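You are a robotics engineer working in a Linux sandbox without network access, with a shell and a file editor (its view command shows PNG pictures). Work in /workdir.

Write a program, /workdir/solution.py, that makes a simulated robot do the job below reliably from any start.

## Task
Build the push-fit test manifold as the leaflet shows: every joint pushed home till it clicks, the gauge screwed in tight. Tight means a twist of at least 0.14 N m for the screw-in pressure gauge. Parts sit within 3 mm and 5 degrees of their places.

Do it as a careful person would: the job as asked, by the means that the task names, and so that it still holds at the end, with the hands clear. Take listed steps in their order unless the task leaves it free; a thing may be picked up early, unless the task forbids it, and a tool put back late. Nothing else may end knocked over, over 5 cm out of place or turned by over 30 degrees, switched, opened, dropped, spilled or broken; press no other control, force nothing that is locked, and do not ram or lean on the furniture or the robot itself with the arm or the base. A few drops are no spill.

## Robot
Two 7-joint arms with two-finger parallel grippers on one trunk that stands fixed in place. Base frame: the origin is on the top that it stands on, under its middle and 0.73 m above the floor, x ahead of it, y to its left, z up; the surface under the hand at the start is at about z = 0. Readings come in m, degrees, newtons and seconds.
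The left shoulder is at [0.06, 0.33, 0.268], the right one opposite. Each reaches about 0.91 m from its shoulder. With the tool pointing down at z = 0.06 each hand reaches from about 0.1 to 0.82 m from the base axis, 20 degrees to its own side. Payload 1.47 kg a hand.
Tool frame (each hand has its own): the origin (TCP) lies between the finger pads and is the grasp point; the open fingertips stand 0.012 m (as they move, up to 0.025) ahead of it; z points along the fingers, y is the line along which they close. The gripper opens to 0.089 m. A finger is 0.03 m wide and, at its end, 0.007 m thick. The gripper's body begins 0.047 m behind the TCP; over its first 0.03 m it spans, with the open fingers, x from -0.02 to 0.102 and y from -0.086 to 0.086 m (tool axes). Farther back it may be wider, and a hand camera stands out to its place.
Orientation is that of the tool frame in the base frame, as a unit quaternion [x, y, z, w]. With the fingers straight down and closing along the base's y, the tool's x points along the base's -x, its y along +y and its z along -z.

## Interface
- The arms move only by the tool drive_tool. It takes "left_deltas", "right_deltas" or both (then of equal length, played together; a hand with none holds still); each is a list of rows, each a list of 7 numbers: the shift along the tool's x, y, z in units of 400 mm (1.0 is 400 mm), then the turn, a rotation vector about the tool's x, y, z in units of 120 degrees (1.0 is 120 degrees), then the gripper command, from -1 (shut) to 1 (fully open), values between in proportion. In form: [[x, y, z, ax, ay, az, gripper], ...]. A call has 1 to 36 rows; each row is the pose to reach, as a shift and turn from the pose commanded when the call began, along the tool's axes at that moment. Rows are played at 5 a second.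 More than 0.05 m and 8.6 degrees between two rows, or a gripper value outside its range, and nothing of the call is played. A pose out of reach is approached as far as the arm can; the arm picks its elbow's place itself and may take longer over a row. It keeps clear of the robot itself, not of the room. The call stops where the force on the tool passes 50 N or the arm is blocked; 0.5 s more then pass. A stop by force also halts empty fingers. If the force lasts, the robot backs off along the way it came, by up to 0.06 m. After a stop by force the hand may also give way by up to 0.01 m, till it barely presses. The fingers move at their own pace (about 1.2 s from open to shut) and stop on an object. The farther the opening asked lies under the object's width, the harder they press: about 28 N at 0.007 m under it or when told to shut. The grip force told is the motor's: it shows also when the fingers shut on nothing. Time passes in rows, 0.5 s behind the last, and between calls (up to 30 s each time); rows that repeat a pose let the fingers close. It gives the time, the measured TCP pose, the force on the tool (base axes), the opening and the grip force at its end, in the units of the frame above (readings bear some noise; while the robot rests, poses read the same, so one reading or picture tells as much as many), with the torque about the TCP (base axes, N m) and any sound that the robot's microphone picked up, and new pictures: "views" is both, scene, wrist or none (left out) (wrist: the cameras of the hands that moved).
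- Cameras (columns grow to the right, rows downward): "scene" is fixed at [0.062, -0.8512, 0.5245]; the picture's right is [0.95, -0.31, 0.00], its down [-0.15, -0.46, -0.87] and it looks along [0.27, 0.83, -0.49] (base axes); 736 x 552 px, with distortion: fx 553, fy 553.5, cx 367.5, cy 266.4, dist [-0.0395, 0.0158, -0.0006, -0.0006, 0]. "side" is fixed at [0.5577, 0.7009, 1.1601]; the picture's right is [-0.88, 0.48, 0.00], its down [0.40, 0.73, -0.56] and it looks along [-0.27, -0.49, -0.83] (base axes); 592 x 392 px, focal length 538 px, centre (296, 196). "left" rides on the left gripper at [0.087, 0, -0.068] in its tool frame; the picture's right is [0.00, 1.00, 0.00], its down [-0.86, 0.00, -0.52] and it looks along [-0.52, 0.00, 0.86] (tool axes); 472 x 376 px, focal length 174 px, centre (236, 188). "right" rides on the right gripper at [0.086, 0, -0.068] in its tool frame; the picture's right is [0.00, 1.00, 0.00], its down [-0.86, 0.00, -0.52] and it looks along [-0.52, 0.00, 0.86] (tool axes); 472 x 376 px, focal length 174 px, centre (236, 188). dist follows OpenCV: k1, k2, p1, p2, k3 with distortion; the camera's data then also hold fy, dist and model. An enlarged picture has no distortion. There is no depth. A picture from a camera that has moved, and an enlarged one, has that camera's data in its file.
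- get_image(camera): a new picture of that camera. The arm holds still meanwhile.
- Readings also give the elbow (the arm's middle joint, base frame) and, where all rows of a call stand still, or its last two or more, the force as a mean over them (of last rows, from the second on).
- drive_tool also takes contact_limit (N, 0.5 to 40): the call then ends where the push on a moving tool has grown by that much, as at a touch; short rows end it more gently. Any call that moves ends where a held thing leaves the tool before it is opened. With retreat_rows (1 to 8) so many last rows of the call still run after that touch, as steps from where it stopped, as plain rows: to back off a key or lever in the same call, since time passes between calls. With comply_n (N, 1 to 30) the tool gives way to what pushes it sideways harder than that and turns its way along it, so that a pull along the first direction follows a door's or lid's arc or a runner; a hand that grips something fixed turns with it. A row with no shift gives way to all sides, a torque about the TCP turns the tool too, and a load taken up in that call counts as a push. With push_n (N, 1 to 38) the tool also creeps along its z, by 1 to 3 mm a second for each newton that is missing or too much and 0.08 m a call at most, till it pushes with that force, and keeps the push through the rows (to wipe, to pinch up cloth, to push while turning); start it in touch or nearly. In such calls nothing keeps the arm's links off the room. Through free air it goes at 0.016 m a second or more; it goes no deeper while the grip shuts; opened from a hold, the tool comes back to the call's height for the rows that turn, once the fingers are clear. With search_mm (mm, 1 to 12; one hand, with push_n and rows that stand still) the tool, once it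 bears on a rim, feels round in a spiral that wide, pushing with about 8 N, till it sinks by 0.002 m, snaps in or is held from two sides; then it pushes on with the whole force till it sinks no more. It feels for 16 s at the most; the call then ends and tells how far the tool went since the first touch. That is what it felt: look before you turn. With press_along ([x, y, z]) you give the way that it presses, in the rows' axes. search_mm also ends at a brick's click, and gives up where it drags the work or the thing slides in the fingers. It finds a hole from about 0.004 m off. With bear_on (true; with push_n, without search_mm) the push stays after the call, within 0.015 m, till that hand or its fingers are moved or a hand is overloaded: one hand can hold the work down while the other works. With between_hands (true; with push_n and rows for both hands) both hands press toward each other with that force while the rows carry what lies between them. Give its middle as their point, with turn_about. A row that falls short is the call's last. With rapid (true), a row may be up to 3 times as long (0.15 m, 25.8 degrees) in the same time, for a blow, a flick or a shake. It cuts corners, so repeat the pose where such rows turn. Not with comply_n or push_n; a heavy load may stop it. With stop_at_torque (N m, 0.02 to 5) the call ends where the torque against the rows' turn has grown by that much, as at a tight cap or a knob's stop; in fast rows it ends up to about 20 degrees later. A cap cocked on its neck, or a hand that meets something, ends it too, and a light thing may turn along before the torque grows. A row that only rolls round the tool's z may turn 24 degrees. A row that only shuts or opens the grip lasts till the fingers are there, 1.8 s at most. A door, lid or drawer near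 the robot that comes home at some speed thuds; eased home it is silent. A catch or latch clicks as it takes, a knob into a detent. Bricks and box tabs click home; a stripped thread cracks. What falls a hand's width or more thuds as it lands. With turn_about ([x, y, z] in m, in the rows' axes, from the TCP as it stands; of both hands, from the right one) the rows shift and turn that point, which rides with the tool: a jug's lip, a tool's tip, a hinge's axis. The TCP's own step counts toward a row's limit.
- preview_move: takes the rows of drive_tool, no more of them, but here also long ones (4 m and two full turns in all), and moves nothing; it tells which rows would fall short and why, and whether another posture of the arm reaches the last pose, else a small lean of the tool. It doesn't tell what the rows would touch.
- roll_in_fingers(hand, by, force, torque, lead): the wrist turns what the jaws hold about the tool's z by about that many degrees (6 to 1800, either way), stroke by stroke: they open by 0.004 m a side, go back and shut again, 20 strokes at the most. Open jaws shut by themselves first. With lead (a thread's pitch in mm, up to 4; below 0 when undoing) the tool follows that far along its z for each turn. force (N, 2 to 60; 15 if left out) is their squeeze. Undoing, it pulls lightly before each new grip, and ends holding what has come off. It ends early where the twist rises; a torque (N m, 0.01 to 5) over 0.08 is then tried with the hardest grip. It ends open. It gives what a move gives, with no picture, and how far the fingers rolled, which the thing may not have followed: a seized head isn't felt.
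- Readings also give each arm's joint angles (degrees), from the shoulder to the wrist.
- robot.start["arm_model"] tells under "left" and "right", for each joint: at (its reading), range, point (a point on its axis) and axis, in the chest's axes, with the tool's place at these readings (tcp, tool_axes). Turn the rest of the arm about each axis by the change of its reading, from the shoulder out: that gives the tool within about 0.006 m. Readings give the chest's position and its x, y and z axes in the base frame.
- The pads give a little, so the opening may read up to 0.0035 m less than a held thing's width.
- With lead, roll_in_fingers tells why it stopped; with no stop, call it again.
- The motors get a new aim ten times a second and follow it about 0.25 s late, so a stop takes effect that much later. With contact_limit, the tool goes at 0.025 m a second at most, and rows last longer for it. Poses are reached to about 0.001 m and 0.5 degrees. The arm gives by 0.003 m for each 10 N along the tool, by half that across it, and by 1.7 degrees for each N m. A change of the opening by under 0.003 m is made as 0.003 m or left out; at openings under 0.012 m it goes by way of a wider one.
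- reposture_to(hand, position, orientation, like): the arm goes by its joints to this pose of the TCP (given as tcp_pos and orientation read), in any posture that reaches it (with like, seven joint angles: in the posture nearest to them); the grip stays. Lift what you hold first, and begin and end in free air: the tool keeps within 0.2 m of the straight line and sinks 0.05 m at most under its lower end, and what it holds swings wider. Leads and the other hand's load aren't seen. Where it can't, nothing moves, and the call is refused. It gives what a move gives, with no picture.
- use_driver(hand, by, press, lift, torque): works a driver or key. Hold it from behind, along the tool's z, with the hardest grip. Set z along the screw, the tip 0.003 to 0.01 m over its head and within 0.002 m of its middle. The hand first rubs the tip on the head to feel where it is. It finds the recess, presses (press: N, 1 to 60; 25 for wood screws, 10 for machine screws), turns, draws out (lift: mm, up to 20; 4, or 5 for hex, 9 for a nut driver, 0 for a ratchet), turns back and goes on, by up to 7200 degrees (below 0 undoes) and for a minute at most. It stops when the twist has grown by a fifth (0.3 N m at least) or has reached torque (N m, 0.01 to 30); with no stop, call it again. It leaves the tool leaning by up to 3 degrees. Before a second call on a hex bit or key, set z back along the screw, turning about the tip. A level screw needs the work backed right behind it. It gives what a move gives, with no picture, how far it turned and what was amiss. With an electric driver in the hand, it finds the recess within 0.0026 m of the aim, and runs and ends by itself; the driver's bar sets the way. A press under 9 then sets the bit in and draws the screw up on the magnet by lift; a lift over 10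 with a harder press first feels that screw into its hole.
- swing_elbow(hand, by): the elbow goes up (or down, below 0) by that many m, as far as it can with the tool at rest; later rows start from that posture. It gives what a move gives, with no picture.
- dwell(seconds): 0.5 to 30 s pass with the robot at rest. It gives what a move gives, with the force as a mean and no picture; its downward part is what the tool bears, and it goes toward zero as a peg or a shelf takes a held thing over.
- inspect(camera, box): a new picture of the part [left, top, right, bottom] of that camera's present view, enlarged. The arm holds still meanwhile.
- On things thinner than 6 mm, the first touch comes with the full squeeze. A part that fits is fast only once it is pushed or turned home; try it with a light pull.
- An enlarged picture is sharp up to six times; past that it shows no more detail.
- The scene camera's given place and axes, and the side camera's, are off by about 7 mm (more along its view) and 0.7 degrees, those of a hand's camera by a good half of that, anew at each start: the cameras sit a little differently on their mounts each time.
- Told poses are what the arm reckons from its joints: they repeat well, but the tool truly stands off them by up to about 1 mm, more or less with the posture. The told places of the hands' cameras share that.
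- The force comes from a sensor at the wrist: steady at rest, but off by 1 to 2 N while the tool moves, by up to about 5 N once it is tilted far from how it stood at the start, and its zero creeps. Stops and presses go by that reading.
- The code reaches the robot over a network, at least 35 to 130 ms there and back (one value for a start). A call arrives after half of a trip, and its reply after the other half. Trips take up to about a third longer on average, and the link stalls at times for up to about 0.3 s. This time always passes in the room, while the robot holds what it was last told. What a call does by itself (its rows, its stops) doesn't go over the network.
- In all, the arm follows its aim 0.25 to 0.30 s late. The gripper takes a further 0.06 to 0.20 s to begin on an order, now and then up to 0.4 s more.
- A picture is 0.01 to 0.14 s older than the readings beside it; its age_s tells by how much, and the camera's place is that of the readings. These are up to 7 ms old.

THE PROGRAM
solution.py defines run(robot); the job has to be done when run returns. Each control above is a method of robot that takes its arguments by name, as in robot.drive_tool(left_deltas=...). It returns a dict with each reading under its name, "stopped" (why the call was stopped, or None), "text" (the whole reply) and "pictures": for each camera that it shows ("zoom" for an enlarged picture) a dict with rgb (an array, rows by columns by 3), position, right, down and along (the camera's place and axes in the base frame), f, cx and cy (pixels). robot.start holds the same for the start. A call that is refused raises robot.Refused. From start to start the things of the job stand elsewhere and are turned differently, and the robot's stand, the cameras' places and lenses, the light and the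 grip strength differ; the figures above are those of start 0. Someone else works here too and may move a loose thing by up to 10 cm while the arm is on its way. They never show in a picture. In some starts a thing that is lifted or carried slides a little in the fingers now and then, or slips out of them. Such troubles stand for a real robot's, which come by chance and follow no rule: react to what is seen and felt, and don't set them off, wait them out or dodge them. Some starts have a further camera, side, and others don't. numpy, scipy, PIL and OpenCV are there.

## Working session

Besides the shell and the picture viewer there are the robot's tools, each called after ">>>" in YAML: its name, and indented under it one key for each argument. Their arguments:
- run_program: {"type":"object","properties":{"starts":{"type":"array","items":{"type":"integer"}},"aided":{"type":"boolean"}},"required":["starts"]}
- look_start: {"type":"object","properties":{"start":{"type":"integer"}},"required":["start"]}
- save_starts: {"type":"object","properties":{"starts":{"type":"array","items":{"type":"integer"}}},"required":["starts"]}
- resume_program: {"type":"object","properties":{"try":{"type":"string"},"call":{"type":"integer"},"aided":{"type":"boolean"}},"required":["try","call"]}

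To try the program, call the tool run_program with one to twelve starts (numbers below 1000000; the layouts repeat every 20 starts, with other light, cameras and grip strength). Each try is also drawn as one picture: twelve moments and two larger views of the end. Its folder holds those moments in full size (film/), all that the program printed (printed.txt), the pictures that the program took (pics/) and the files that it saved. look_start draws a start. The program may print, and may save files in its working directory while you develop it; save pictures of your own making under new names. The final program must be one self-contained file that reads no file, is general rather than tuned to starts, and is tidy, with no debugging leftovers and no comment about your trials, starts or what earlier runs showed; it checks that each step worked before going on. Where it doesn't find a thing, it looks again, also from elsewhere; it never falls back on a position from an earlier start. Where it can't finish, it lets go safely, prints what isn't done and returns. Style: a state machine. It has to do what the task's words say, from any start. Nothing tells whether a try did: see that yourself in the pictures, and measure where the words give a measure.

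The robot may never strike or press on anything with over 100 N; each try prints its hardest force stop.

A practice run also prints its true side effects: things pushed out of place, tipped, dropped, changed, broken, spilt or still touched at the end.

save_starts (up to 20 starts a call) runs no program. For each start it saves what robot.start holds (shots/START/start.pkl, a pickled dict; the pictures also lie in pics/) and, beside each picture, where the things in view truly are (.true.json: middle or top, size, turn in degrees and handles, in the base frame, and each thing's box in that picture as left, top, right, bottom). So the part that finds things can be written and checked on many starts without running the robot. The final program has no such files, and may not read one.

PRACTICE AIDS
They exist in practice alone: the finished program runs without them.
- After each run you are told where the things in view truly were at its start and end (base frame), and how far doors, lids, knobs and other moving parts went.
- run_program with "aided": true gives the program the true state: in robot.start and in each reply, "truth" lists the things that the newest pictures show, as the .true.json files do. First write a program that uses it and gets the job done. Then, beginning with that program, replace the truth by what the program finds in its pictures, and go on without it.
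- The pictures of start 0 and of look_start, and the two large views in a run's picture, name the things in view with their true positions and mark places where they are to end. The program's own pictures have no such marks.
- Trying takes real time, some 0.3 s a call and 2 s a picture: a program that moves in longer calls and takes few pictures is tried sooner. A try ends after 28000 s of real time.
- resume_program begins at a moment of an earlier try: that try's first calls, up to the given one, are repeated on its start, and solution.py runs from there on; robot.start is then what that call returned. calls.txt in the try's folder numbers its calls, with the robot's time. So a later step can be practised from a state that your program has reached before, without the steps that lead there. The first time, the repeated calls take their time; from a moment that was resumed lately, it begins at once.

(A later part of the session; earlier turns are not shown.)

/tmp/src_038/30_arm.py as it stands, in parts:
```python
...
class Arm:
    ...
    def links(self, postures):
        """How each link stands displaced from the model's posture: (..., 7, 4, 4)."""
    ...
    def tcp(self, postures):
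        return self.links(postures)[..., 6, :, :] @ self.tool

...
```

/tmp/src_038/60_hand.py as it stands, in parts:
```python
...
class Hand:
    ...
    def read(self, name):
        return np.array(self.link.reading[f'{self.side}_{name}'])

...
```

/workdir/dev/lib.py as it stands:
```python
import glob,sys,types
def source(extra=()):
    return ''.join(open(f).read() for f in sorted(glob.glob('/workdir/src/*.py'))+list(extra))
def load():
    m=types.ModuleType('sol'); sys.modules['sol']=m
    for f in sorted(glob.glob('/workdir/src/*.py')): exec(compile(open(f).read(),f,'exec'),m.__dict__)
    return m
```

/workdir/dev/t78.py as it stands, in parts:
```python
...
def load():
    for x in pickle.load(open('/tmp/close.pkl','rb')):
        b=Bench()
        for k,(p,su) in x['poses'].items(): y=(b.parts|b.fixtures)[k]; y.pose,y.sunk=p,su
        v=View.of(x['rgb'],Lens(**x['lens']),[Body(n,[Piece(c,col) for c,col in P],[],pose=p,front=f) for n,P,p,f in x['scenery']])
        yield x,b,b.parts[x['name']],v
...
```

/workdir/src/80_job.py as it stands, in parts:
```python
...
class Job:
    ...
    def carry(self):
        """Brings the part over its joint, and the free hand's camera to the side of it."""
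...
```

```bash
cd /workdir; cat > dev/t84.py <<'E'
from off import *
R=pickle.load(open('/tmp/repos.pkl','rb'))
R2=[r for r in R if r['prev']=='reposture_to' and not r['stopped']]
# same side & directly after own previous leg => no computing between
prev={(r['d'],r['k']):r for r in R}
R2=[r for r in R2 if prev.get((r['d'],r['k']-1),{}).get('side')==r['side']]
x=np.array([np.abs(r['b']-r['a']).max() for r in R2]); y=np.array([r['dt'] for r in R2])
res=y-(0.78+x/48)
print(len(R2)); h,e=np.histogram(res,np.arange(-0.6,2.6,0.1)); print(np.c_[e[:-1],h].round(1).tolist())
for r,s,xx in sorted(zip(R2,res,x),key=lambda t:-t[1])[:60]:
    print(r['d'],r['k'],r['side'][0],round(s,1),round(xx),r['a'].round().astype(int),r['b'].round().astype(int),np.abs(r['b']-r['like']).max().round())
E
cd dev; time python t84.py
```

```text
2574
[[-0.6, 0.0], [-0.5, 2.0], [-0.4, 15.0], [-0.3, 45.0], [-0.2, 227.0], [-0.1, 721.0], [-0.0, 584.0], [0.1, 264.0], [0.2, 109.0], [0.3, 35.0], [0.4, 26.0], [0.5, 22.0], [0.6, 95.0], [0.7, 213.0], [0.8, 145.0], [0.9, 27.0], [1.0, 8.0], [1.1, 13.0], [1.2, 9.0], [1.3, 3.0], [1.4, 1.0], [1.5, 2.0], [1.6, 1.0], [1.7, 0.0], [1.8, 0.0], [1.9, 0.0], [2.0, 1.0], [2.1, 0.0], [2.2, 1.0], [2.3, 0.0], [2.4, 0.0]]
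038_start231 183 l 4.2 195 [128 -36 -28 107 104 -85 -34] [100 -52  37 145 -36 109  95] 3.0
039_start244 143 l 3.5 195 [ 19 -42  24 107 138 -85 -67] [134 -68  56 157 -46  87 128] 2.0
038_start226 242 l 3.2 197 [ 41 -48  17 122 151 -85 -34] [-45 -29   2 109  -6 112 149] 3.0
038_start226 241 l 3.1 185 [ 98 -42  46 151 -30 100 109] [ 41 -48  17 122 151 -85 -34] 183.0
039_start244 243 r 2.8 204 [-17 -35  -4 113 132 -79 -87] [ 56 -74 -74 157 -72  64  11] 4.0
032_start171 224 l 2.3 204 [ 97 -47  38 128 -29 109  87] [ 128  -38   -4   94  145  -87 -116] 167.0
034_start196 1464 r 2.0 186 [ 16 -52  16 113 152 -94 -71] [ 85 -51  51 145  22  83 116] 1.0
038_start226 221 l 1.6 178 [ 31  50 148 107 118 162  48] [ 72 -49  38 108 -60 108 141] 4.0
031_start149 67 l 1.6 45 [ -9  -6   9 101  30  36  28] [-27  10  -3 126  45  44  73] 2.0
038_start226 364 r 1.5 87 [ 60  15 -10  76 -36  80 132] [ 47  16   2 116  42  76  45] 2.0
039_start245 349 r 1.4 47 [ 75 -14  -1  62 -14  64  57] [42 32  0 89 31 91 40] 0.0
032_start154 939 r 1.4 136 [154 -81   8 144 -34 155 124] [ 18 -70  14 134   0  90  50] 1.0
035_start216 285 r 1.3 186 [ 69 -48 -11  92 157 -80  -4] [120 -66   1 144 -29 103 -90] 3.0
031_start147 397 l 1.3 33 [ -3  13   2 115   6  73 -13] [-15 -16   1  98  25  81 -46] 1.0
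031_start144 63 l 1.3 44 [ 26 -21  -3 119 -45  83 -28] [-16   0 -17 134   0  69 -22] 7.0
031_start147 195 r 1.3 65 [ 19 -11  24 117  29  51 -75] [ 28 -15   1 139 -13  68 -10] 1.0
040_start251 209 l 1.3 46 [ 18 -22   5 102  81  68  -4] [ 23  -7   5 142  58  83  42] 5.0
031_start147 158 l 1.2 95 [ 51 -20  27  38 -51 121  58] [-43 -29   0 109  -7 112 150] 1.0
031_start149 111 l 1.2 47 [  4 -13 -11  98 -15  95 106] [-43 -30   0 109  -7 112 150] 1.0
031_start123 51 r 1.2 66 [ 23   9   5  66  13  97 124] [-43 -30   1 109  -7 112 150] 1.0
031_start149 66 l 1.2 67 [ 39  23  36  34 -28  76  58] [ -9  -6   9 101  30  36  28] 8.0
035_start212 455 l 1.2 48 [-16 -27  50 123  21  76 -19] [-26   2  11 137  38 125  24] 13.0
031_start141 69 l 1.2 44 [  5 -37  -6 149  -9  52  24] [ 49  -8   3 131   1  57  50] 3.0
031_start147 398 l 1.2 97 [-15 -16   1  98  25  81 -46] [  11    2    2  135   57  100 -144] 3.0
031_start123 176 r 1.2 26 [ 59  30   1  55   5  54 121] [70 43  0 66 16 69 95] 1.0
031_start147 246 r 1.2 17 [ 35 -18  -6 135  -2  67 -19] [ 52 -26   1 124   1  82 -35] 2.0
031_start147 234 r 1.2 31 [ -7  -8  -1 126  16  77  34] [ -2  -4   4 138   0  46  17] 4.0
038_start230 486 r 1.2 79 [ 41 -40  14 131 -34  77 111] [44 40  2 65 40 99 60] 2.0
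031_start149 416 l 1.2 51 [36  4 12 91 23 93  6] [ 70  -3   6 139   1  45 -44] 6.0
039_start250 239 r 1.1 76 [  8 -17  27 109 -15  55 124] [40 25  1 92 35 91 48] 1.0
032_start170 343 r 1.1 177 [ -36  -48   19  117 -146  -62   -8] [-38 -34   1 112  -5 115 156] 2.0
031_start147 161 r 1.1 14 [56 52  0 60 13 79 49] [64 48  1 56 13 83 63] 1.0
031_start147 247 r 1.1 14 [ 52 -26   1 124   1  82 -35] [ 52 -25   2 137   1  68 -36] 2.0
031_start141 408 l 1.1 57 [  22  -26   -8  106   10   36 -120] [ 50  32   2  90  -1  58 -98] 2.0
031_start144 279 r 1.1 58 [-52  -9 -38 160  66 115   7] [  5  16   2 142  52 104  18] 2.0
040_start249 201 l 1.1 140 [   2    7   22   81   20   90 -101] [ 24  19   1 107  42  98  40] 1.0
031_start141 128 r 1.1 12 [60 39 -3 69 10 61 94] [ 62  49   1  57  15  70 103] 1.0
031_start149 158 l 1.0 33 [ 76 -45   6 121 -22 123 -17] [ 43 -31   9 100 -16 123  14] 0.0
036_start202 166 r 1.0 110 [ 68  33  -4  48   7  57 130] [ 45 -12  -1 141   7  66  20] 1.0
039_start241 333 l 1.0 28 [  31   19    4   72   22   71 -110] [  34   35    3   87   42   99 -137] 3.0
031_start144 500 r 1.0 48 [ 42 -10   9  88   5  30 -54] [ 69  -2   9 108 -12  78 -68] 9.0
032_start168 92 r 1.0 34 [ 49 -17  -1 138 -13  22 -42] [ 16   3  -6 131 -19  50 -68] 9.0
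039_start241 274 r 1.0 154 [ 32  24  11 101  57  79  36] [  37   24   -1  113   66   46 -118] 3.0
031_start123 47 r 1.0 49 [ 18  12   3  71  11 102 106] [67 50  1 49 18 82 85] 1.0
031_start149 415 l 1.0 15 [31  7  5 94  8 93  0] [36  4 12 91 23 93  6] 7.0
034_start182 380 l 1.0 16 [ 52  13  12  98  -2  50 159] [ 53  24   0 100   0  56 143] 0.0
032_start154 411 l 1.0 198 [ 30 -35   6  98 168 -95 -78] [ 86 -58  31 136  12 103  34] 2.0
039_start242 62 r 1.0 16 [ 33   4  16 135 -38  48 -58] [ 17  -2   1 142 -46  43 -67] 5.0
034_start197 174 l 1.0 11 [ 18  -6   5 134  20  50  41] [ 28   1  16 128  15  60  51] 17.0
034_start182 600 l 1.0 7 [   2  -12   -4  132   40   90 -137] [   8  -10    1  137   45   96 -138] 2.0
034_start182 392 l 1.0 12 [ 56 -15   4 120  -8  56 141] [ 54 -16   4 129   0  68 146] 4.0
034_start192 249 l 1.0 79 [ 59   2  -7 112   4  71 155] [ 19   1  -9 125  49 113  76] 7.0
040_start254 324 l 1.0 26 [ -3  -9   0 132  -6  44 -40] [  9 -21   1 128   6  57 -66] 1.0
038_start235 51 l 1.0 22 [ 36 -16  -5 100  -3  53  30] [ 14  -1 -22 114   0  73  38] 9.0
034_start194 60 l 1.0 13 [ 24   5  20 127 -23  68 107] [ 11  -3   8 128 -10  64 110] 8.0
034_start182 378 l 0.9 42 [  3   2   1 119 -19  78 154] [ 45   6  19 111  -1  70 155] 1.0
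036_start202 69 r 0.9 23 [ 20  13  39 112 -17  57  39] [ 21  -4  16 130 -11  61  54] 2.0
036_start202 578 r 0.9 96 [ 54 -23  -2  67  14  86  53] [ 45  17   2 113 -21  74 148] 1.0
038_start238 52 l 0.9 9 [ 59  14  -4 106  15  68  15] [ 50  14   0 114   6  66  17] 1.0
039_start242 303 r 0.9 29 [ 64   4 -27  83  51  70  63] [ 45  24   1 102  35  84  42] 1.0
real	0m0.709s
user	0m0.819s
sys	0m0.064s
```

View /workdir/runs/040_start248/film.png

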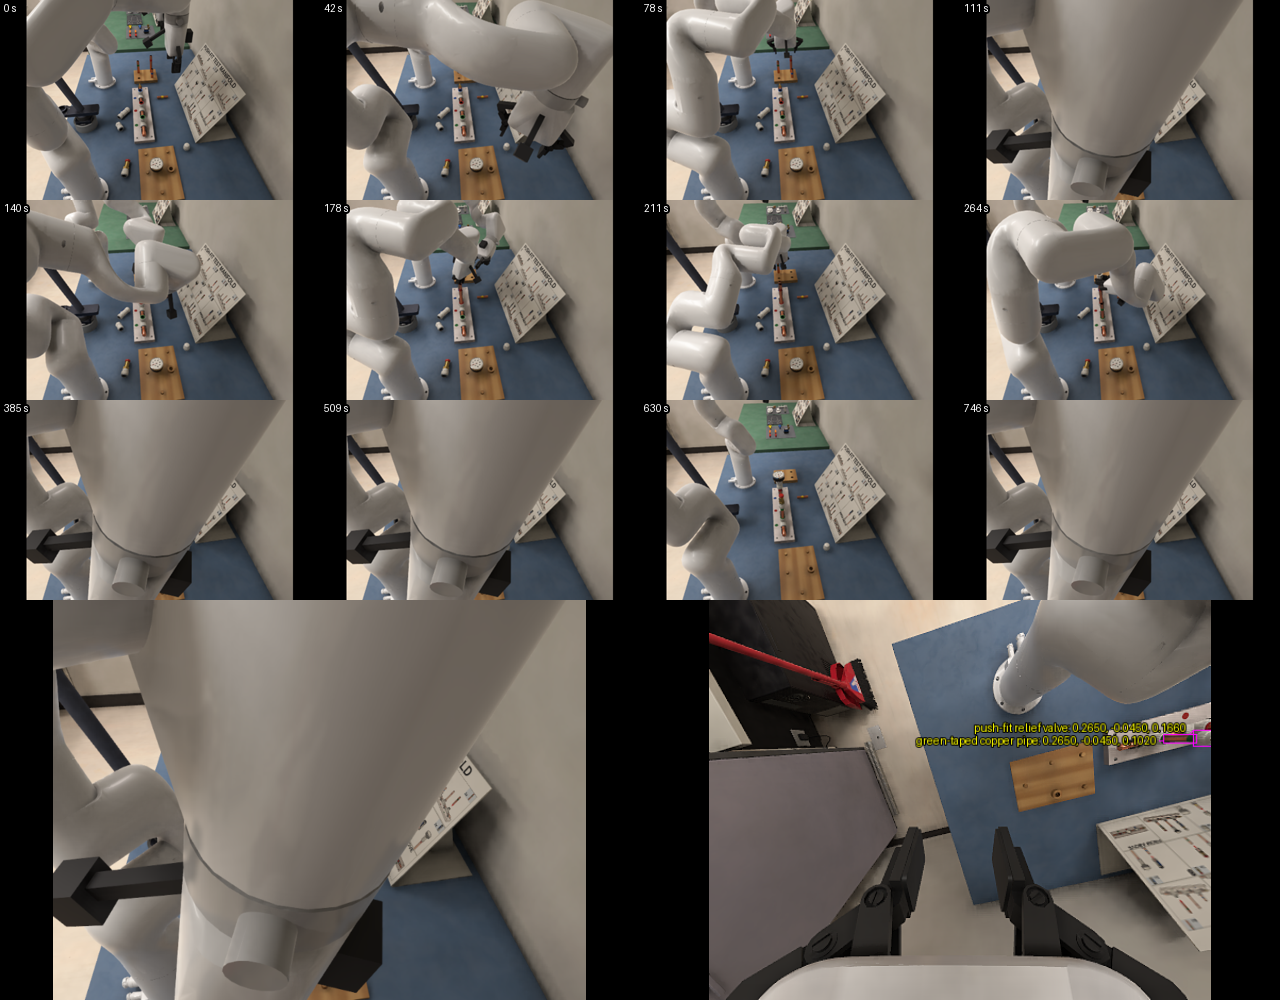

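```bash
cd /workdir; cat > dev/t85.py <<'E'
from off import *
R=pickle.load(open('/tmp/repos.pkl','rb'))
print(set(r['d'] for r in R if any('head' in t for t in r['text'])))
arms={}
out=[]
for r in R:
    key=(r['d'],r['side'])
    if key not in arms: arms[key]=Arm(r['start'],r['side'])
    a=arms[key]
    pa,pb,pl=a.tcp(np.radians([r['a'],r['b'],r['like']]))[:,:3,3]
    r['len']=np.linalg.norm(pl-pa); r['top']=pl[2]; r['dq']=np.abs(r['like']-r['a']).max(); r['res']=r['dt']-(0.78+np.abs(r['b']-r['a']).max()/48); r['off']=np.abs(r['b']-r['like']).max()
print('top',np.percentile([r['top'] for r in R],[50,90,99,99.9,100]))
print('len',np.percentile([r['len'] for r in R],[50,90,99,99.9,100]))
print('off like',np.percentile([r['off'] for r in R if not r['stopped']],[50,90,99,99.9,100]))
for r in R:
    if r['off']>25 and not r['stopped']: print(r['d'],r['k'],r['side'][0],round(r['dt'],1),r['a'].round().astype(int),r['like'].round().astype(int),r['b'].round().astype(int))
print()
for r in R:
    if r['top']>0.58: print(r['d'],r['k'],r['side'][0],round(r['top'],2),round(r['len'],2),r['prev'][:4],round(r['res'],1),r['a'].round().astype(int),r['like'].round().astype(int))
print(R[0]['start']['arm_model']['left']['range'])
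E
cd dev; time python t85.py | cut -c1-170 | head -90
```

```text
{'032_start171'}
top [0.2881 0.43   0.688  0.8711 1.0424]
len [0.2963 0.548  0.6877 0.8174 0.8653]
off like [  1.3      4.5534  16.4893 190.2554 222.5511]
031_start123 266 l 5.5 [  91  -55    8  120  -20  108 -140] [ 106  -73    0  129  -21  102 -142] [  28  -49    8  112 -162  -90  -21]
031_start144 300 r 2.3 [-14  -3  -8 142  74 116 -77] [  44   -1   -9  122   48   69 -112] [  14   -1   21  122   48   69 -113]
031_start149 131 l 10.3 [-43 -30   0 109  -7 112 150] [ 91 -51   7 132 -77 128 -80] [ 10 -43  38 115 129 -78  89]
032_start154 410 l 6.2 [-43 -29   0 109  -7 113 150] [ 37 -62   4 118 -14 102 104] [ 30 -35   6  98 168 -95 -78]
032_start154 507 l 4.2 [-26  -3  -5 122   0  61  29] [ 42   1 -12  98  12  71   6] [ 7  1 24 98 11 71  7]
032_start154 598 r 5.8 [116 -51  50 152  29  88 -28] [ 56 -72  10 123  20 119  20] [102 -66   5 125   5 110  56]
032_start154 733 l 3.8 [ 68   5  10 114   6  80  16] [ 87   1 -30  96  -3  84  73] [57  1  0 96 -3 84 74]
032_start154 743 l 3.4 [-43 -29   0 109  -7 112 150] [ 80 -55 -35 104  18 102  52] [ 45 -38 -29 101  37 115  30]
032_start154 904 l 2.3 [ 75 -30  -9  89   5 102  41] [ 86 -56  10  94  25 119   4] [112 -52  10  95  12 113  22]
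032_start154 938 r 3.3 [ 86 -54  26 143  17 109  -7] [  40 -106    8  157  -19   91   31] [154 -81   8 144 -34 155 124]
032_start154 942 l 3.7 [-44 -29   1 109  -7 113 150] [ 40 -70  24 121  22 106 127] [ 68 -60  21 122   8 100 148]
032_start154 954 l 5.2 [-134  -24   -5  142   10   75 -142] [-120  -61    6   94   34  134 -111] [ 19 -49  -2  97 -23 122 -17]
032_start170 342 r 8.5 [  68  -40    0  148  -25   53 -125] [  24  -66    2  145  -18   55 -138] [ -36  -48   19  117 -146  -62   -8]
032_start171 224 l 7.3 [ 97 -47  38 128 -29 109  87] [ 54 -68   4 122  18  79  12] [ 128  -38   -4   94  145  -87 -116]
033_start154 129 l 2.0 [ 55   8 -11  90  46  68  52] [ -2   0  -1 114  48 100  22] [ 26   0 -29 114  47 100  22]
033_start154 172 r 3.1 [ 64   1   9 105 -13  77 -74] [  67   -2  -39   99   68   50 -101] [  39   -1  -12   98   69   51 -102]
034_start196 116 l 2.3 [   4   -6    5   99   39  104 -110] [  50    0    0  127   26   78 -141] [  24    0   25  127   26   78 -142]
034_start196 122 l 3.9 [  39    5    3  112    0   62 -138] [  71  -54  -12   92    7   49 -124] [  47  -50  -12   90   37   56 -141]
034_start196 208 r 1.9 [108 -55  13 126  27 135 -63] [131 -90 -30 133  31  43 -51] [ 84 -59 -34 128  76  84 -77]
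034_start196 471 l 3.1 [ 69   5   9 114   5  80  17] [ 33 -56  20 120 -11  71  18] [ 65 -49  10 118 -34  81  38]
034_start196 591 r 2.5 [ 45  -8   3 130 -39  41  75] [ -8 -47  27  99   9  43  89] [ 13 -40  21  98 -18  44 106]
034_start196 614 l 3.3 [-19 -39   6 114  -9 101 154] [ 64 -72  33 117  -1 108 138] [107 -50  28 116 -19 115 172]
034_start196 824 r 6.9 [-44 -30   1 109  -7 112 150] [ 51 -62  11 115  23 103 107] [126 -28  -6  92 164 -95 -25]
034_start196 834 l 3.2 [ -6 -43   3  97  -2 124 138] [ 66 -64  33 110  22  98 113] [107 -44  27 111  -6  93 143]
034_start196 880 l 2.8 [ 63  -3   7 127  25  55  86] [ 18   1  20 107  20  71 108] [ 44   1  -7 107  20  71 108]
034_start196 1253 r 3.4 [-43 -30   0 109  -7 112 150] [ 33 -54   8 109   4  93 128] [ 73 -52   0 108 -19  97 153]
034_start196 1463 r 5.8 [-43 -29   0 109  -7 112 150] [ 65 -67  14 124 -41 128 134] [ 16 -52  16 113 152 -94 -71]
034_start196 1489 l 5.9 [-44 -29   1 109  -7 112 150] [ 76 -62  17 119 -30 104 -26] [175 -49  -5 109 -53 158  30]
034_start196 1688 l 2.5 [ 40 -43  17 122  14 100 111] [ 53 -71   4  88  45  93 140] [ -6 -58 -30  85 103 142 127]
035_start203 190 r 4.9 [ 56 -17   0 143   0  69  -1] [ 37 -62  19  92  31 126  12] [129 -38  10  94 -12 114  72]
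035_start203 290 r 8.4 [-43 -29   0 109  -7 112 150] [ 18 -58  -6 127  67 105 139] [  40  -31  -13  107 -119  -91  -43]
035_start216 80 l 18.1 [ 53   2   2 132  -1  46 116] [ 38 -50  -7 130  65  23  88] [   1  -26   -6  111  -94  -59 -108]
035_start216 99 l 4.2 [-44 -30   0 109  -7 112 150] [ 17 -59 -15 116  21 102 130] [-44 -50  -2 110  44 128  94]
035_start216 173 l 2.8 [ 39 -29  12  96 -35 109 155] [ 54 -62  27 116 -41 126 119] [ 80 -51  23 112 -46 142 136]
035_start216 284 r 5.9 [-44 -30   1 109  -7 112 150] [-32 -63  -6 119  50 100 110] [ 69 -48 -11  92 157 -80  -4]
036_start202 326 r 3.8 [ -63   46   51   95  -10   97 -144] [ 19   0 -24 107  13 115 -44] [-24   0  19 106  13 116 -44]
036_start216 99 l 3.9 [-43 -30   0 109  -7 112 150] [ 18 -59 -15 116  21 102 130] [-32 -51  -5 112  41 122 101]
036_start216 172 l 2.4 [ 39 -29  12  96 -35 109 155] [ 54 -61  27 116 -41 126 119] [ 88 -48  21 111 -46 146 142]
036_start219 708 r 2.9 [ 31   2  10 119  49  60  75] [  6 -52  -8  95  -5  99 131] [-22 -49  -6  94  13 101 114]
037_start220 615 r 6.7 [-43 -30   0 109  -7 112 150] [ 50 -66   0 137  14  72 158] [110 -44 -17 112 154 -74  21]
037_start224 153 l 9.8 [-44 -30   1 109  -7 112 150] [ 52 -78  14 144 -61 129  96] [ 16 -56  14 136 126 -93 -82]
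037_start224 155 l 3.7 [ 16 -56  14 136 126 -93 -82] [ 36 -56   3 149  72  24  11] [111 -62 -23 134 106 -42 -46]
038_start226 220 l 8.8 [-44 -29   1 109  -7 112 150] [ 60 -56  23 107 -64 105 138] [ 31  50 148 107 118 162  48]
038_start226 241 l 7.7 [ 98 -42  46 151 -30 100 109] [ 54 -76  13 138 -31  99 142] [ 41 -48  17 122 151 -85 -34]
038_start230 61 l 3.1 [-43 -30   0 109  -7 112 150] [ 34 -60  20 104   0  98 135] [ 69 -50  17 103 -22 103 158]
038_start231 182 l 9.2 [-44 -29   1 109  -7 113 150] [113 -63 -19 129 -76  86 139] [128 -36 -28 107 104 -85 -34]
038_start231 480 r 2.7 [-40   3  85  82  40  91  57] [-62  70 140  92   3 122  30] [-133   19  139   87   32  142  -32]
039_start243 186 l 2.8 [131 -67   1 157 -37  86 -95] [ 135 -104  -23  143  -40   99  -75] [  61  -70  -19  146   13   79 -136]
039_start244 142 l 8.1 [-43 -30   0 109  -7 112 150] [ 50 -64  14 128 -52 101 117] [ 19 -42  24 107 138 -85 -67]
039_start244 242 r 7.6 [-44 -30   1 110  -7 112 150] [ -7 -66  -8 134 -55  90  91] [-17 -35  -4 113 132 -79 -87]
040_start247 162 l 5.3 [  80  -34    0  154  -16   44 -138] [  49  -62   -3  126    8   65 -106] [   1  -34    8   95 -138  -82   44]
040_start256 194 l 3.6 [-44 -30   1 110  -7 112 150] [137 -76   0 104 -21  87 163] [ 23 -50 -22  98  66 127  93]

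031_start123 104 r 0.61 0.49 driv 1.1 [-18   3  -2 132  33  60  49] [ 11 -19 -10  87  18  80  80]
031_start123 213 l 0.6 0.2 repo 0.2 [110 -62   0 117 -18  91 -86] [ 90 -51 -23 116   3  60 -76]
031_start123 244 r 0.77 0.62 driv 0.5 [-44 -29   1 109  -6 112 150] [21  1  2 44 27 86 46]
031_start123 287 l 0.58 0.52 driv 0.4 [  28  -49    8  112 -162  -90  -21] [ 54   0   5  96 -98  27  98]
031_start123 464 r 0.6 0.51 insp 4.0 [ 72  -9   6 117 -13  69 -98] [ 18 -40  12  88 -24 127 134]
031_start141 47 r 0.59 0.77 insp 7.5 [ 59  12  -1 107  20  41 135] [-25 -29   9 119  -5  27 154]
031_start141 234 l 0.62 0.41 driv 0.3 [-45 -29   1 109  -7 112 150] [ 65   3 -32  40  -4 141  28]
031_start141 249 l 0.73 0.61 insp 2.0 [70 39  4 80 -5 95 -4] [  63    9   -8   51   44   74 -104]
031_start141 407 l 0.64 0.46 driv 0.3 [   0   19    0  116   46  109 -149] [  22  -26   -8  107   10   36 -120]
031_start144 193 l 0.66 0.31 repo 0.2 [100 -43  30 132 -11 100 139] [132 -61   4 111 -29  79 117]
031_start144 194 l 0.77 0.17 repo 0.4 [133 -60   4 111 -30  80 118] [ 94 -55   8 112 -55  56 108]
031_start144 195 l 0.68 0.11 repo 0.2 [ 99 -54   7 112 -59  59 110] [ 84 -46  -3 102  -4  71 121]
031_start144 499 r 0.71 0.42 driv 0.4 [ 23   8   1 109  53 101  52] [ 44 -10   7  88   4  31 -53]
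031_start147 157 l 0.82 0.64 driv 6.1 [ 34  36  -1  64  15 117  24] [ 55 -19  28  37 -55 123  58]
031_start149 45 r 0.58 0.77 insp 17.9 [ 56  12   2 107  20  41 135] [-27 -29  10 119  -5  27 154]
031_start149 65 l 0.69 0.63 insp 20.4 [ 42  62  50  61 -13  71  92] [ 38  23  37  34 -29  76  58]
031_start149 89 l 0.63 0.45 insp 2.1 [ -2 -25   1 145   1  60 103] [ 45 -44 -11 103  -7  76  61]
031_start149 250 l 0.69 0.58 insp 2.0 [-15  16  -2 113   1  52 102] [ 25 -27 -17  98 -15  43  80]
032_start154 93 r 0.63 0.65 driv 0.8 [-43 -29   0 109  -7 112 150] [38  4  7 57  6 86 98]
032_start154 334 r 0.59 0.43 driv -0.0 [-44 -30   1 109  -7 112 150] [  7 -19   5  84   9  87 148]
032_start154 416 l 0.67 0.53 repo -0.2 [121 -69  32 127  25 126 -43] [ 95 -38 -21  85  13  96 -81]
032_start154 503 l 0.66 0.52 insp 6.0 [ 53   9   2 130 -75  52 126] [ 43 -33   3 109  25  41  78]
032_start154 606 l 0.7 0.35 repo -0.1 [ 82 -50  39 122   7 109 107] [ 90 -50  26  99 -43  96  85]
032_start154 607 l 0.69 0.32 repo -0.2 [104 -45  25  98 -52 104  91] [ 13 -47  11  98 -25  82  15]
032_start154 671 r 0.67 0.63 driv 0.7 [-44 -30   1 109  -7 112 150] [ -5 -28  41  86   9  61 112]
032_start154 697 r 0.62 0.44 insp 0.9 [52 30  2 80 15 82 50] [ 45   7 -21  59  48  98 107]
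032_start154 749 l 0.67 0.42 repo -0.1 [116 -40  23 142  21 101 -48] [114 -40  -7  85  42 116 -31]
032_start154 750 l 0.65 0.37 repo -0.1 [112 -40  -7  84  44 117 -32] [ 95 -45 -38  81  15 109 -69]
032_start154 802 r 0.71 0.53 repo -0.1 [106 -58  45 146  18 100 -18] [100 -61   5  97 -30  94  48]
032_start154 847 l 0.63 0.55 insp 2.8 [  9 -21   0 141  -7  79 -19] [ 59 -39  -4  81  38 136 -22]
032_start154 848 l 0.6 0.14 repo 0.0 [ 58 -39  -4  81  38 136 -23] [ 66 -55   7 101  50 118 -35]
032_start154 903 l 0.58 0.39 insp 4.0 [ 60  -2   9 123  13  75  33] [ 78 -31 -11  89   3 102  43]
032_start154 904 l 0.59 0.35 repo 0.7 [ 75 -30  -9  89   5 102  41] [ 86 -56  10  94  25 119   4]Exception ignored on flushing sys.stdout:
BrokenPipeError: [Errno 32] Broken pipe

real	0m1.232s
user	0m1.316s
sys	0m0.077s
```

```bash
cd /workdir; cat > dev/t86.py <<'E'
from off import *
R=pickle.load(open('/tmp/repos.pkl','rb'))
arms={}
pts=[]
for r in R:
    if r['stopped']: continue
    key=(r['d'],r['side'])
    if key not in arms: arms[key]=Arm(r['start'],r['side'])
    a=arms[key]
    for q,kind in ((r['like'],'like'),(r['b'],'b')):
        L=a.links(np.radians(q)); r[kind+'_el']=carry(L[2],a.points[3]); r[kind+'_wr']=carry(L[4],a.points[5]); r[kind+'_up']=carry(L[1],a.points[2])
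    r['off']=np.abs(r['b']-r['like']).max()
    pts.append(r)
im=np.full((900,1500,3),255,np.uint8)
def P(x,y,k): return (int(375+k*750+x*1000),int(450-y*1000))
for k,side in enumerate(('left','right')):
    sy=0.33 if side=='left' else -0.33
    for g in np.arange(-0.3,0.31,0.1):
        cv2.line(im,P(g,-.4,k),P(g,.4,k),(220,220,220)); cv2.line(im,P(-.35,g,k),P(.35,g,k),(220,220,220))
    for r in pts:
        if r['side']!=side: continue
        e=r['b_el']; cv2.circle(im,P(e[0]-.06,e[1]-sy,k),2,(0,160,0),-1)
    for r in pts:
        if r['side']!=side or r['off']<12 or r['like'][1]>-15: continue
        e=r['like_el']; cv2.circle(im,P(e[0]-.06,e[1]-sy,k),4,(0,0,255),1)
    cv2.circle(im,P(0,0,k),6,(0,0,0),2)
cv2.imwrite('/workdir/view/a.png',im)
print(min(r['b_el'][0] for r in pts), sorted(round(r['b_el'][0],3) for r in pts)[:30])
E
cd dev; time python t86.py | cut -c1-400
```

```text
-0.2253160941429485 [np.float64(-0.225), np.float64(-0.225), np.float64(-0.223), np.float64(-0.218), np.float64(-0.216), np.float64(-0.216), np.float64(-0.216), np.float64(-0.215), np.float64(-0.213), np.float64(-0.212), np.float64(-0.212), np.float64(-0.211), np.float64(-0.209), np.float64(-0.209), np.float64(-0.209), np.float64(-0.209), np.float64(-0.206), np.float64(-0.205), np.float64(-0.204),
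real	0m1.463s
user	0m1.561s
sys	0m0.081s
```

View /workdir/view/a.png

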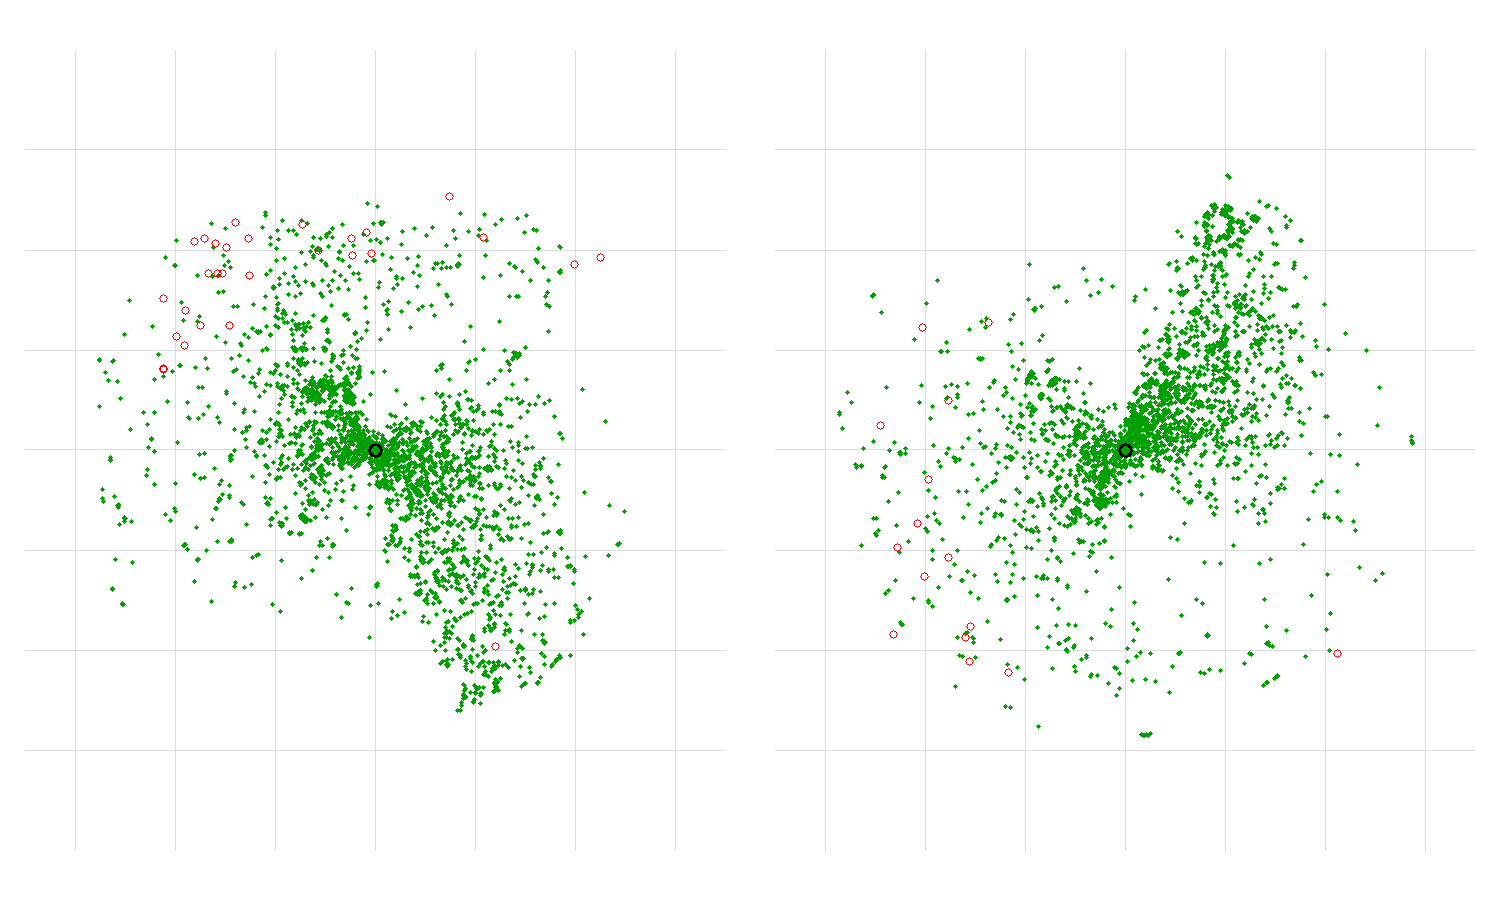

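```bash
cd /workdir; cat >> dev/t86.py <<'E'
im=np.full((900,1500,3),255,np.uint8)
def rad(r,k):
    a=arms[(r['d'],r['side'])]; w=r[k+'_wr']-a.shoulder
    j1=np.radians(r[k][0]); f=np.array([np.cos(-j1),np.sin(-j1)])
    return w[:2]@f, w[2], w[:2]@np.array([-f[1],f[0]])
def P(x,y): return (int(500+x*1200),int(850-y*1200))
for g in np.arange(-0.3,0.81,0.1):
    cv2.line(im,P(g,-.4),P(g,.9),(220,220,220)); cv2.line(im,P(-.4,g),P(.9,g),(220,220,220))
cv2.line(im,P(0,-.4),P(0,.9),(0,0,0))
for r in pts:
    x,z,_=rad(r,'like')
    if r['off']<12: cv2.circle(im,P(x,z),2,(0,160,0),-1)
for r in pts:
    x,z,_=rad(r,'like')
    if r['off']>=12: cv2.circle(im,P(x,z),4 if r['off']<25 else 7,(0,0,255) if abs(r['like'][1])>15 else (255,0,0),1)
cv2.imwrite('/workdir/view/a.png',im)
E
cd dev; time python t86.py | cut -c1-100
```

```text
-0.2253160941429485 [np.float64(-0.225), np.float64(-0.225), np.float64(-0.223), np.float64(-0.218),
real	0m2.034s
user	0m2.011s
sys	0m0.140s
```

View /workdir/view/a.png

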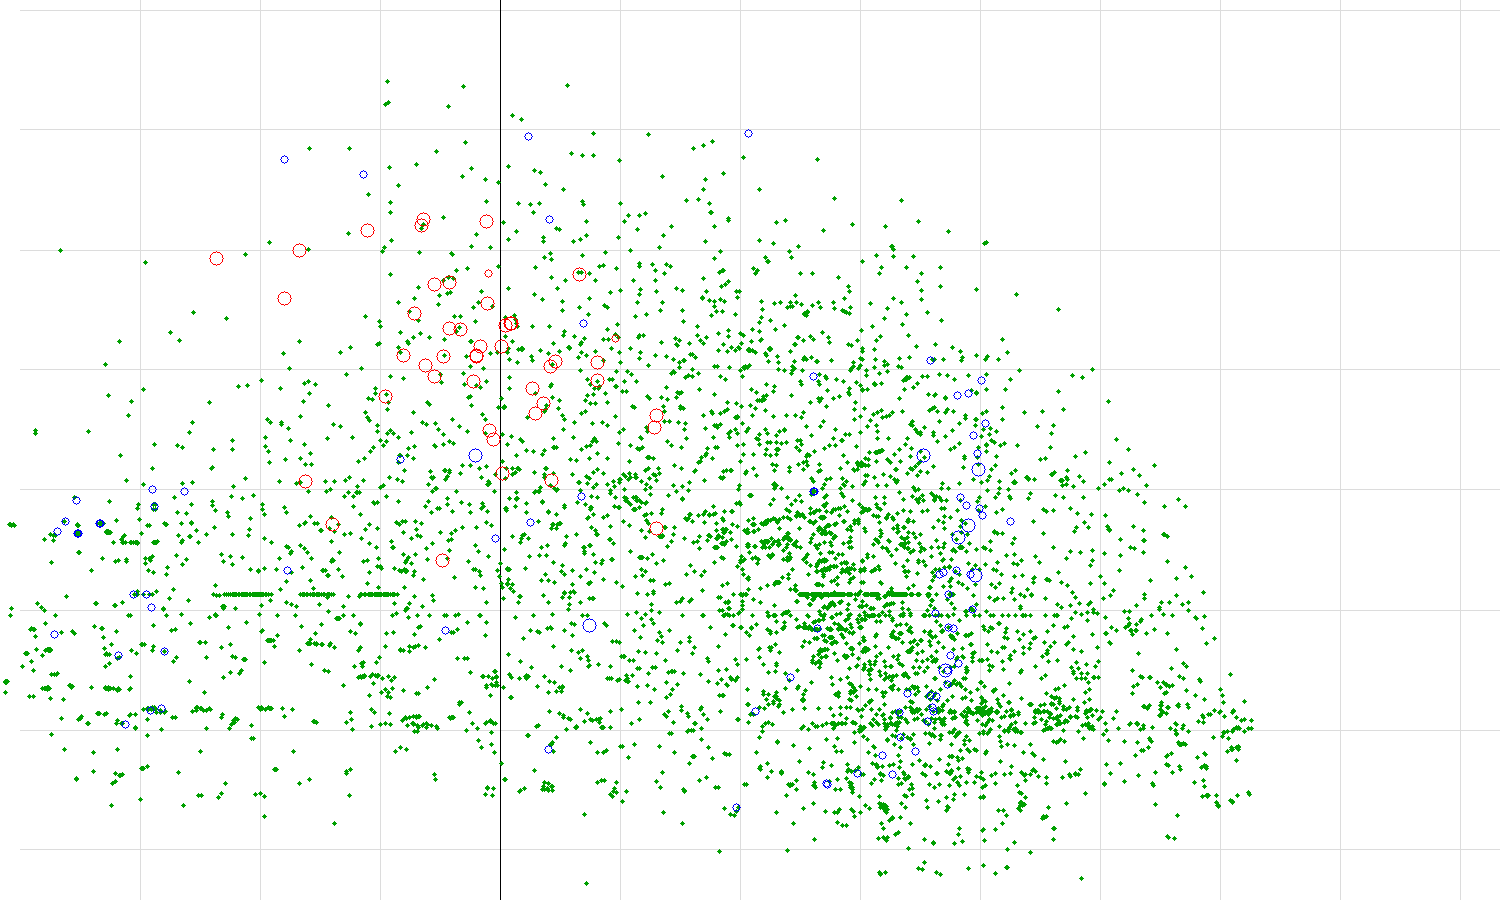

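```bash
cd /workdir; cat > dev/t87.py <<'E'
exec(open('t86.py').read().split('im=np.full')[0])
im=np.full((800,1600,3),255,np.uint8)
def P(x,y,k): return (int(400+k*800+x*700),int(400-y*700))
for k,side in enumerate(('left','right')):
    for g in np.arange(-0.5,0.51,0.1):
        cv2.line(im,P(g,-.55,k),P(g,.55,k),(220,220,220)); cv2.line(im,P(-.55,g,k),P(.55,g,k),(220,220,220))
    for bad in (0,1):
      for r in pts:
        if r['side']!=side or r['like'][1]>-25: continue
        a=arms[(r['d'],r['side'])]; e=r['like_wr']-a.shoulder
        if not bad and r['off']<10: cv2.circle(im,P(e[0],e[1],k),2,(0,160,0),-1)
        if bad and r['off']>=10: cv2.circle(im,P(e[0],e[1],k),5,(0,0,255),1)
    cv2.circle(im,P(0,0,k),6,(0,0,0),2)
cv2.imwrite('/workdir/view/a.png',im)
import collections
tab=collections.defaultdict(lambda:[0,0])
for r in pts:
    a=arms[(r['d'],r['side'])]; e=r['like_wr']-a.shoulder
    if abs(r['like'][1])<15: continue
    t=tab[min(int(np.linalg.norm(e[:2])/0.02),15)]; t[0]+=1; t[1]+=int(r['off']>=10)
print(sorted(tab.items()))
for r in pts:
    a=arms[(r['d'],r['side'])]; e=r['like_wr']-a.shoulder
    if abs(r['like'][1])>=15 and r['off']>=10 and np.linalg.norm(e[:2])>0.12: print(r['d'],r['k'],r['side'][0],e.round(2),(r['b_wr']-a.shoulder).round(2),r['a'].round().astype(int),r['like'].round().astype(int),r['b'].round().astype(int))
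E
cd dev; time python t87.py | cut -c1-400
```

```text
[(0, [9, 0]), (1, [20, 4]), (2, [24, 2]), (3, [34, 7]), (4, [57, 7]), (5, [61, 4]), (6, [65, 5]), (7, [67, 3]), (8, [84, 5]), (9, [277, 3]), (10, [309, 1]), (11, [1446, 4]), (12, [285, 0]), (13, [453, 1]), (14, [367, 0]), (15, [1665, 1])]
031_start149 131 l [-0.04 -0.13  0.35] [ 0.04 -0.25  0.37] [-43 -30   0 109  -7 112 150] [ 91 -51   7 132 -77 128 -80] [ 10 -43  38 115 129 -78  89]
032_start154 450 r [-0.26  0.07  0.34] [-0.24  0.07  0.35] [ 85 -51  51 145  22  83 115] [ 48 -78  38 120  22 114  89] [ 59 -70  39 121  17 110  99]
032_start154 606 l [-0.18  0.01  0.48] [-0.17  0.01  0.49] [ 82 -50  39 122   7 109 107] [ 90 -50  26  99 -43  96  85] [104 -45  25  98 -52 104  91]
032_start154 743 l [0.22 0.08 0.43] [0.2  0.07 0.46] [-43 -29   0 109  -7 112 150] [ 80 -55 -35 104  18 102  52] [ 45 -38 -29 101  37 115  30]
032_start154 942 l [-0.14 -0.08  0.39] [-0.12 -0.08  0.4 ] [-44 -29   1 109  -7 113 150] [ 40 -70  24 121  22 106 127] [ 68 -60  21 122   8 100 148]
034_start196 208 r [0.21 0.03 0.31] [0.21 0.01 0.34] [108 -55  13 126  27 135 -63] [131 -90 -30 133  31  43 -51] [ 84 -59 -34 128  76  84 -77]
034_start196 471 l [-0.04 -0.14  0.41] [-0.02 -0.12  0.42] [ 69   5   9 114   5  80  17] [ 33 -56  20 120 -11  71  18] [ 65 -49  10 118 -34  81  38]
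034_start196 591 r [0.04 0.18 0.48] [0.05 0.16 0.49] [ 45  -8   3 130 -39  41  75] [ -8 -47  27  99   9  43  89] [ 13 -40  21  98 -18  44 106]
034_start196 614 l [-0.23 -0.    0.38] [-0.2  -0.01  0.41] [-19 -39   6 114  -9 101 154] [ 64 -72  33 117  -1 108 138] [107 -50  28 116 -19 115 172]
034_start196 834 l [-0.23 -0.02  0.41] [-0.2  -0.03  0.42] [ -6 -43   3  97  -2 124 138] [ 66 -64  33 110  22  98 113] [107 -44  27 111  -6  93 143]
034_start196 1688 l [-0.16  0.17  0.49] [-0.18  0.17  0.5 ] [ 40 -43  17 122  14 100 111] [ 53 -71   4  88  45  93 140] [ -6 -58 -30  85 103 142 127]
035_start203 190 r [-0.19  0.02  0.5 ] [-0.12  0.03  0.51] [ 56 -17   0 143   0  69  -1] [ 37 -62  19  92  31 126  12] [129 -38  10  94 -12 114  72]
035_start207 406 r [ 0.13 -0.    0.43] [ 0.12 -0.01  0.43] [ 67  -9   3 116 -13  75 -77] [-40 -49  12 117  -9  68  90] [-18 -47   3 116 -26  72 103]
035_start216 80 l [ 0.13 -0.05  0.36] [0.25 0.04 0.4 ] [ 53   2   2 132  -1  46 116] [ 38 -50  -7 130  65  23  88] [   1  -26   -6  111  -94  -59 -108]
035_start216 173 l [-0.16 -0.09  0.41] [-0.15 -0.08  0.43] [ 39 -29  12  96 -35 109 155] [ 54 -62  27 116 -41 126 119] [ 80 -51  23 112 -46 142 136]
036_start216 172 l [-0.16 -0.09  0.41] [-0.14 -0.08  0.44] [ 39 -29  12  96 -35 109 155] [ 54 -61  27 116 -41 126 119] [ 88 -48  21 111 -46 146 142]
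037_start224 155 l [ 0.09 -0.09  0.27] [ 0.11 -0.1   0.34] [ 16 -56  14 136 126 -93 -82] [ 36 -56   3 149  72  24  11] [111 -62 -23 134 106 -42 -46]
038_start226 220 l [-0.14 -0.07  0.46] [-0.12 -0.17  0.43] [-44 -29   1 109  -7 112 150] [ 60 -56  23 107 -64 105 138] [ 31  50 148 107 118 162  48]
038_start230 61 l [-0.12 -0.08  0.47] [-0.1  -0.07  0.48] [-43 -30   0 109  -7 112 150] [ 34 -60  20 104   0  98 135] [ 69 -50  17 103 -22 103 158]
038_start231 182 l [ 0.1  -0.08  0.37] [ 0.07 -0.22  0.42] [-44 -29   1 109  -7 113 150] [113 -63 -19 129 -76  86 139] [128 -36 -28 107 104 -85 -34]
038_start231 480 r [ 0.34 -0.09  0.41] [ 0.29 -0.06  0.47] [-40   3  85  82  40  91  57] [-62  70 140  92   3 122  30] [-133   19  139   87   32  142  -32]
039_start243 186 l [0.19 0.01 0.27] [0.11 0.   0.29] [131 -67   1 157 -37  86 -95] [ 135 -104  -23  143  -40   99  -75] [  61  -70  -19  146   13   79 -136]
040_start256 194 l [0.13 0.12 0.46] [0.05 0.14 0.49] [-44 -30   1 110  -7 112 150] [137 -76   0 104 -21  87 163] [ 23 -50 -22  98  66 127  93]
real	0m1.318s
user	0m1.426s
sys	0m0.087s
```

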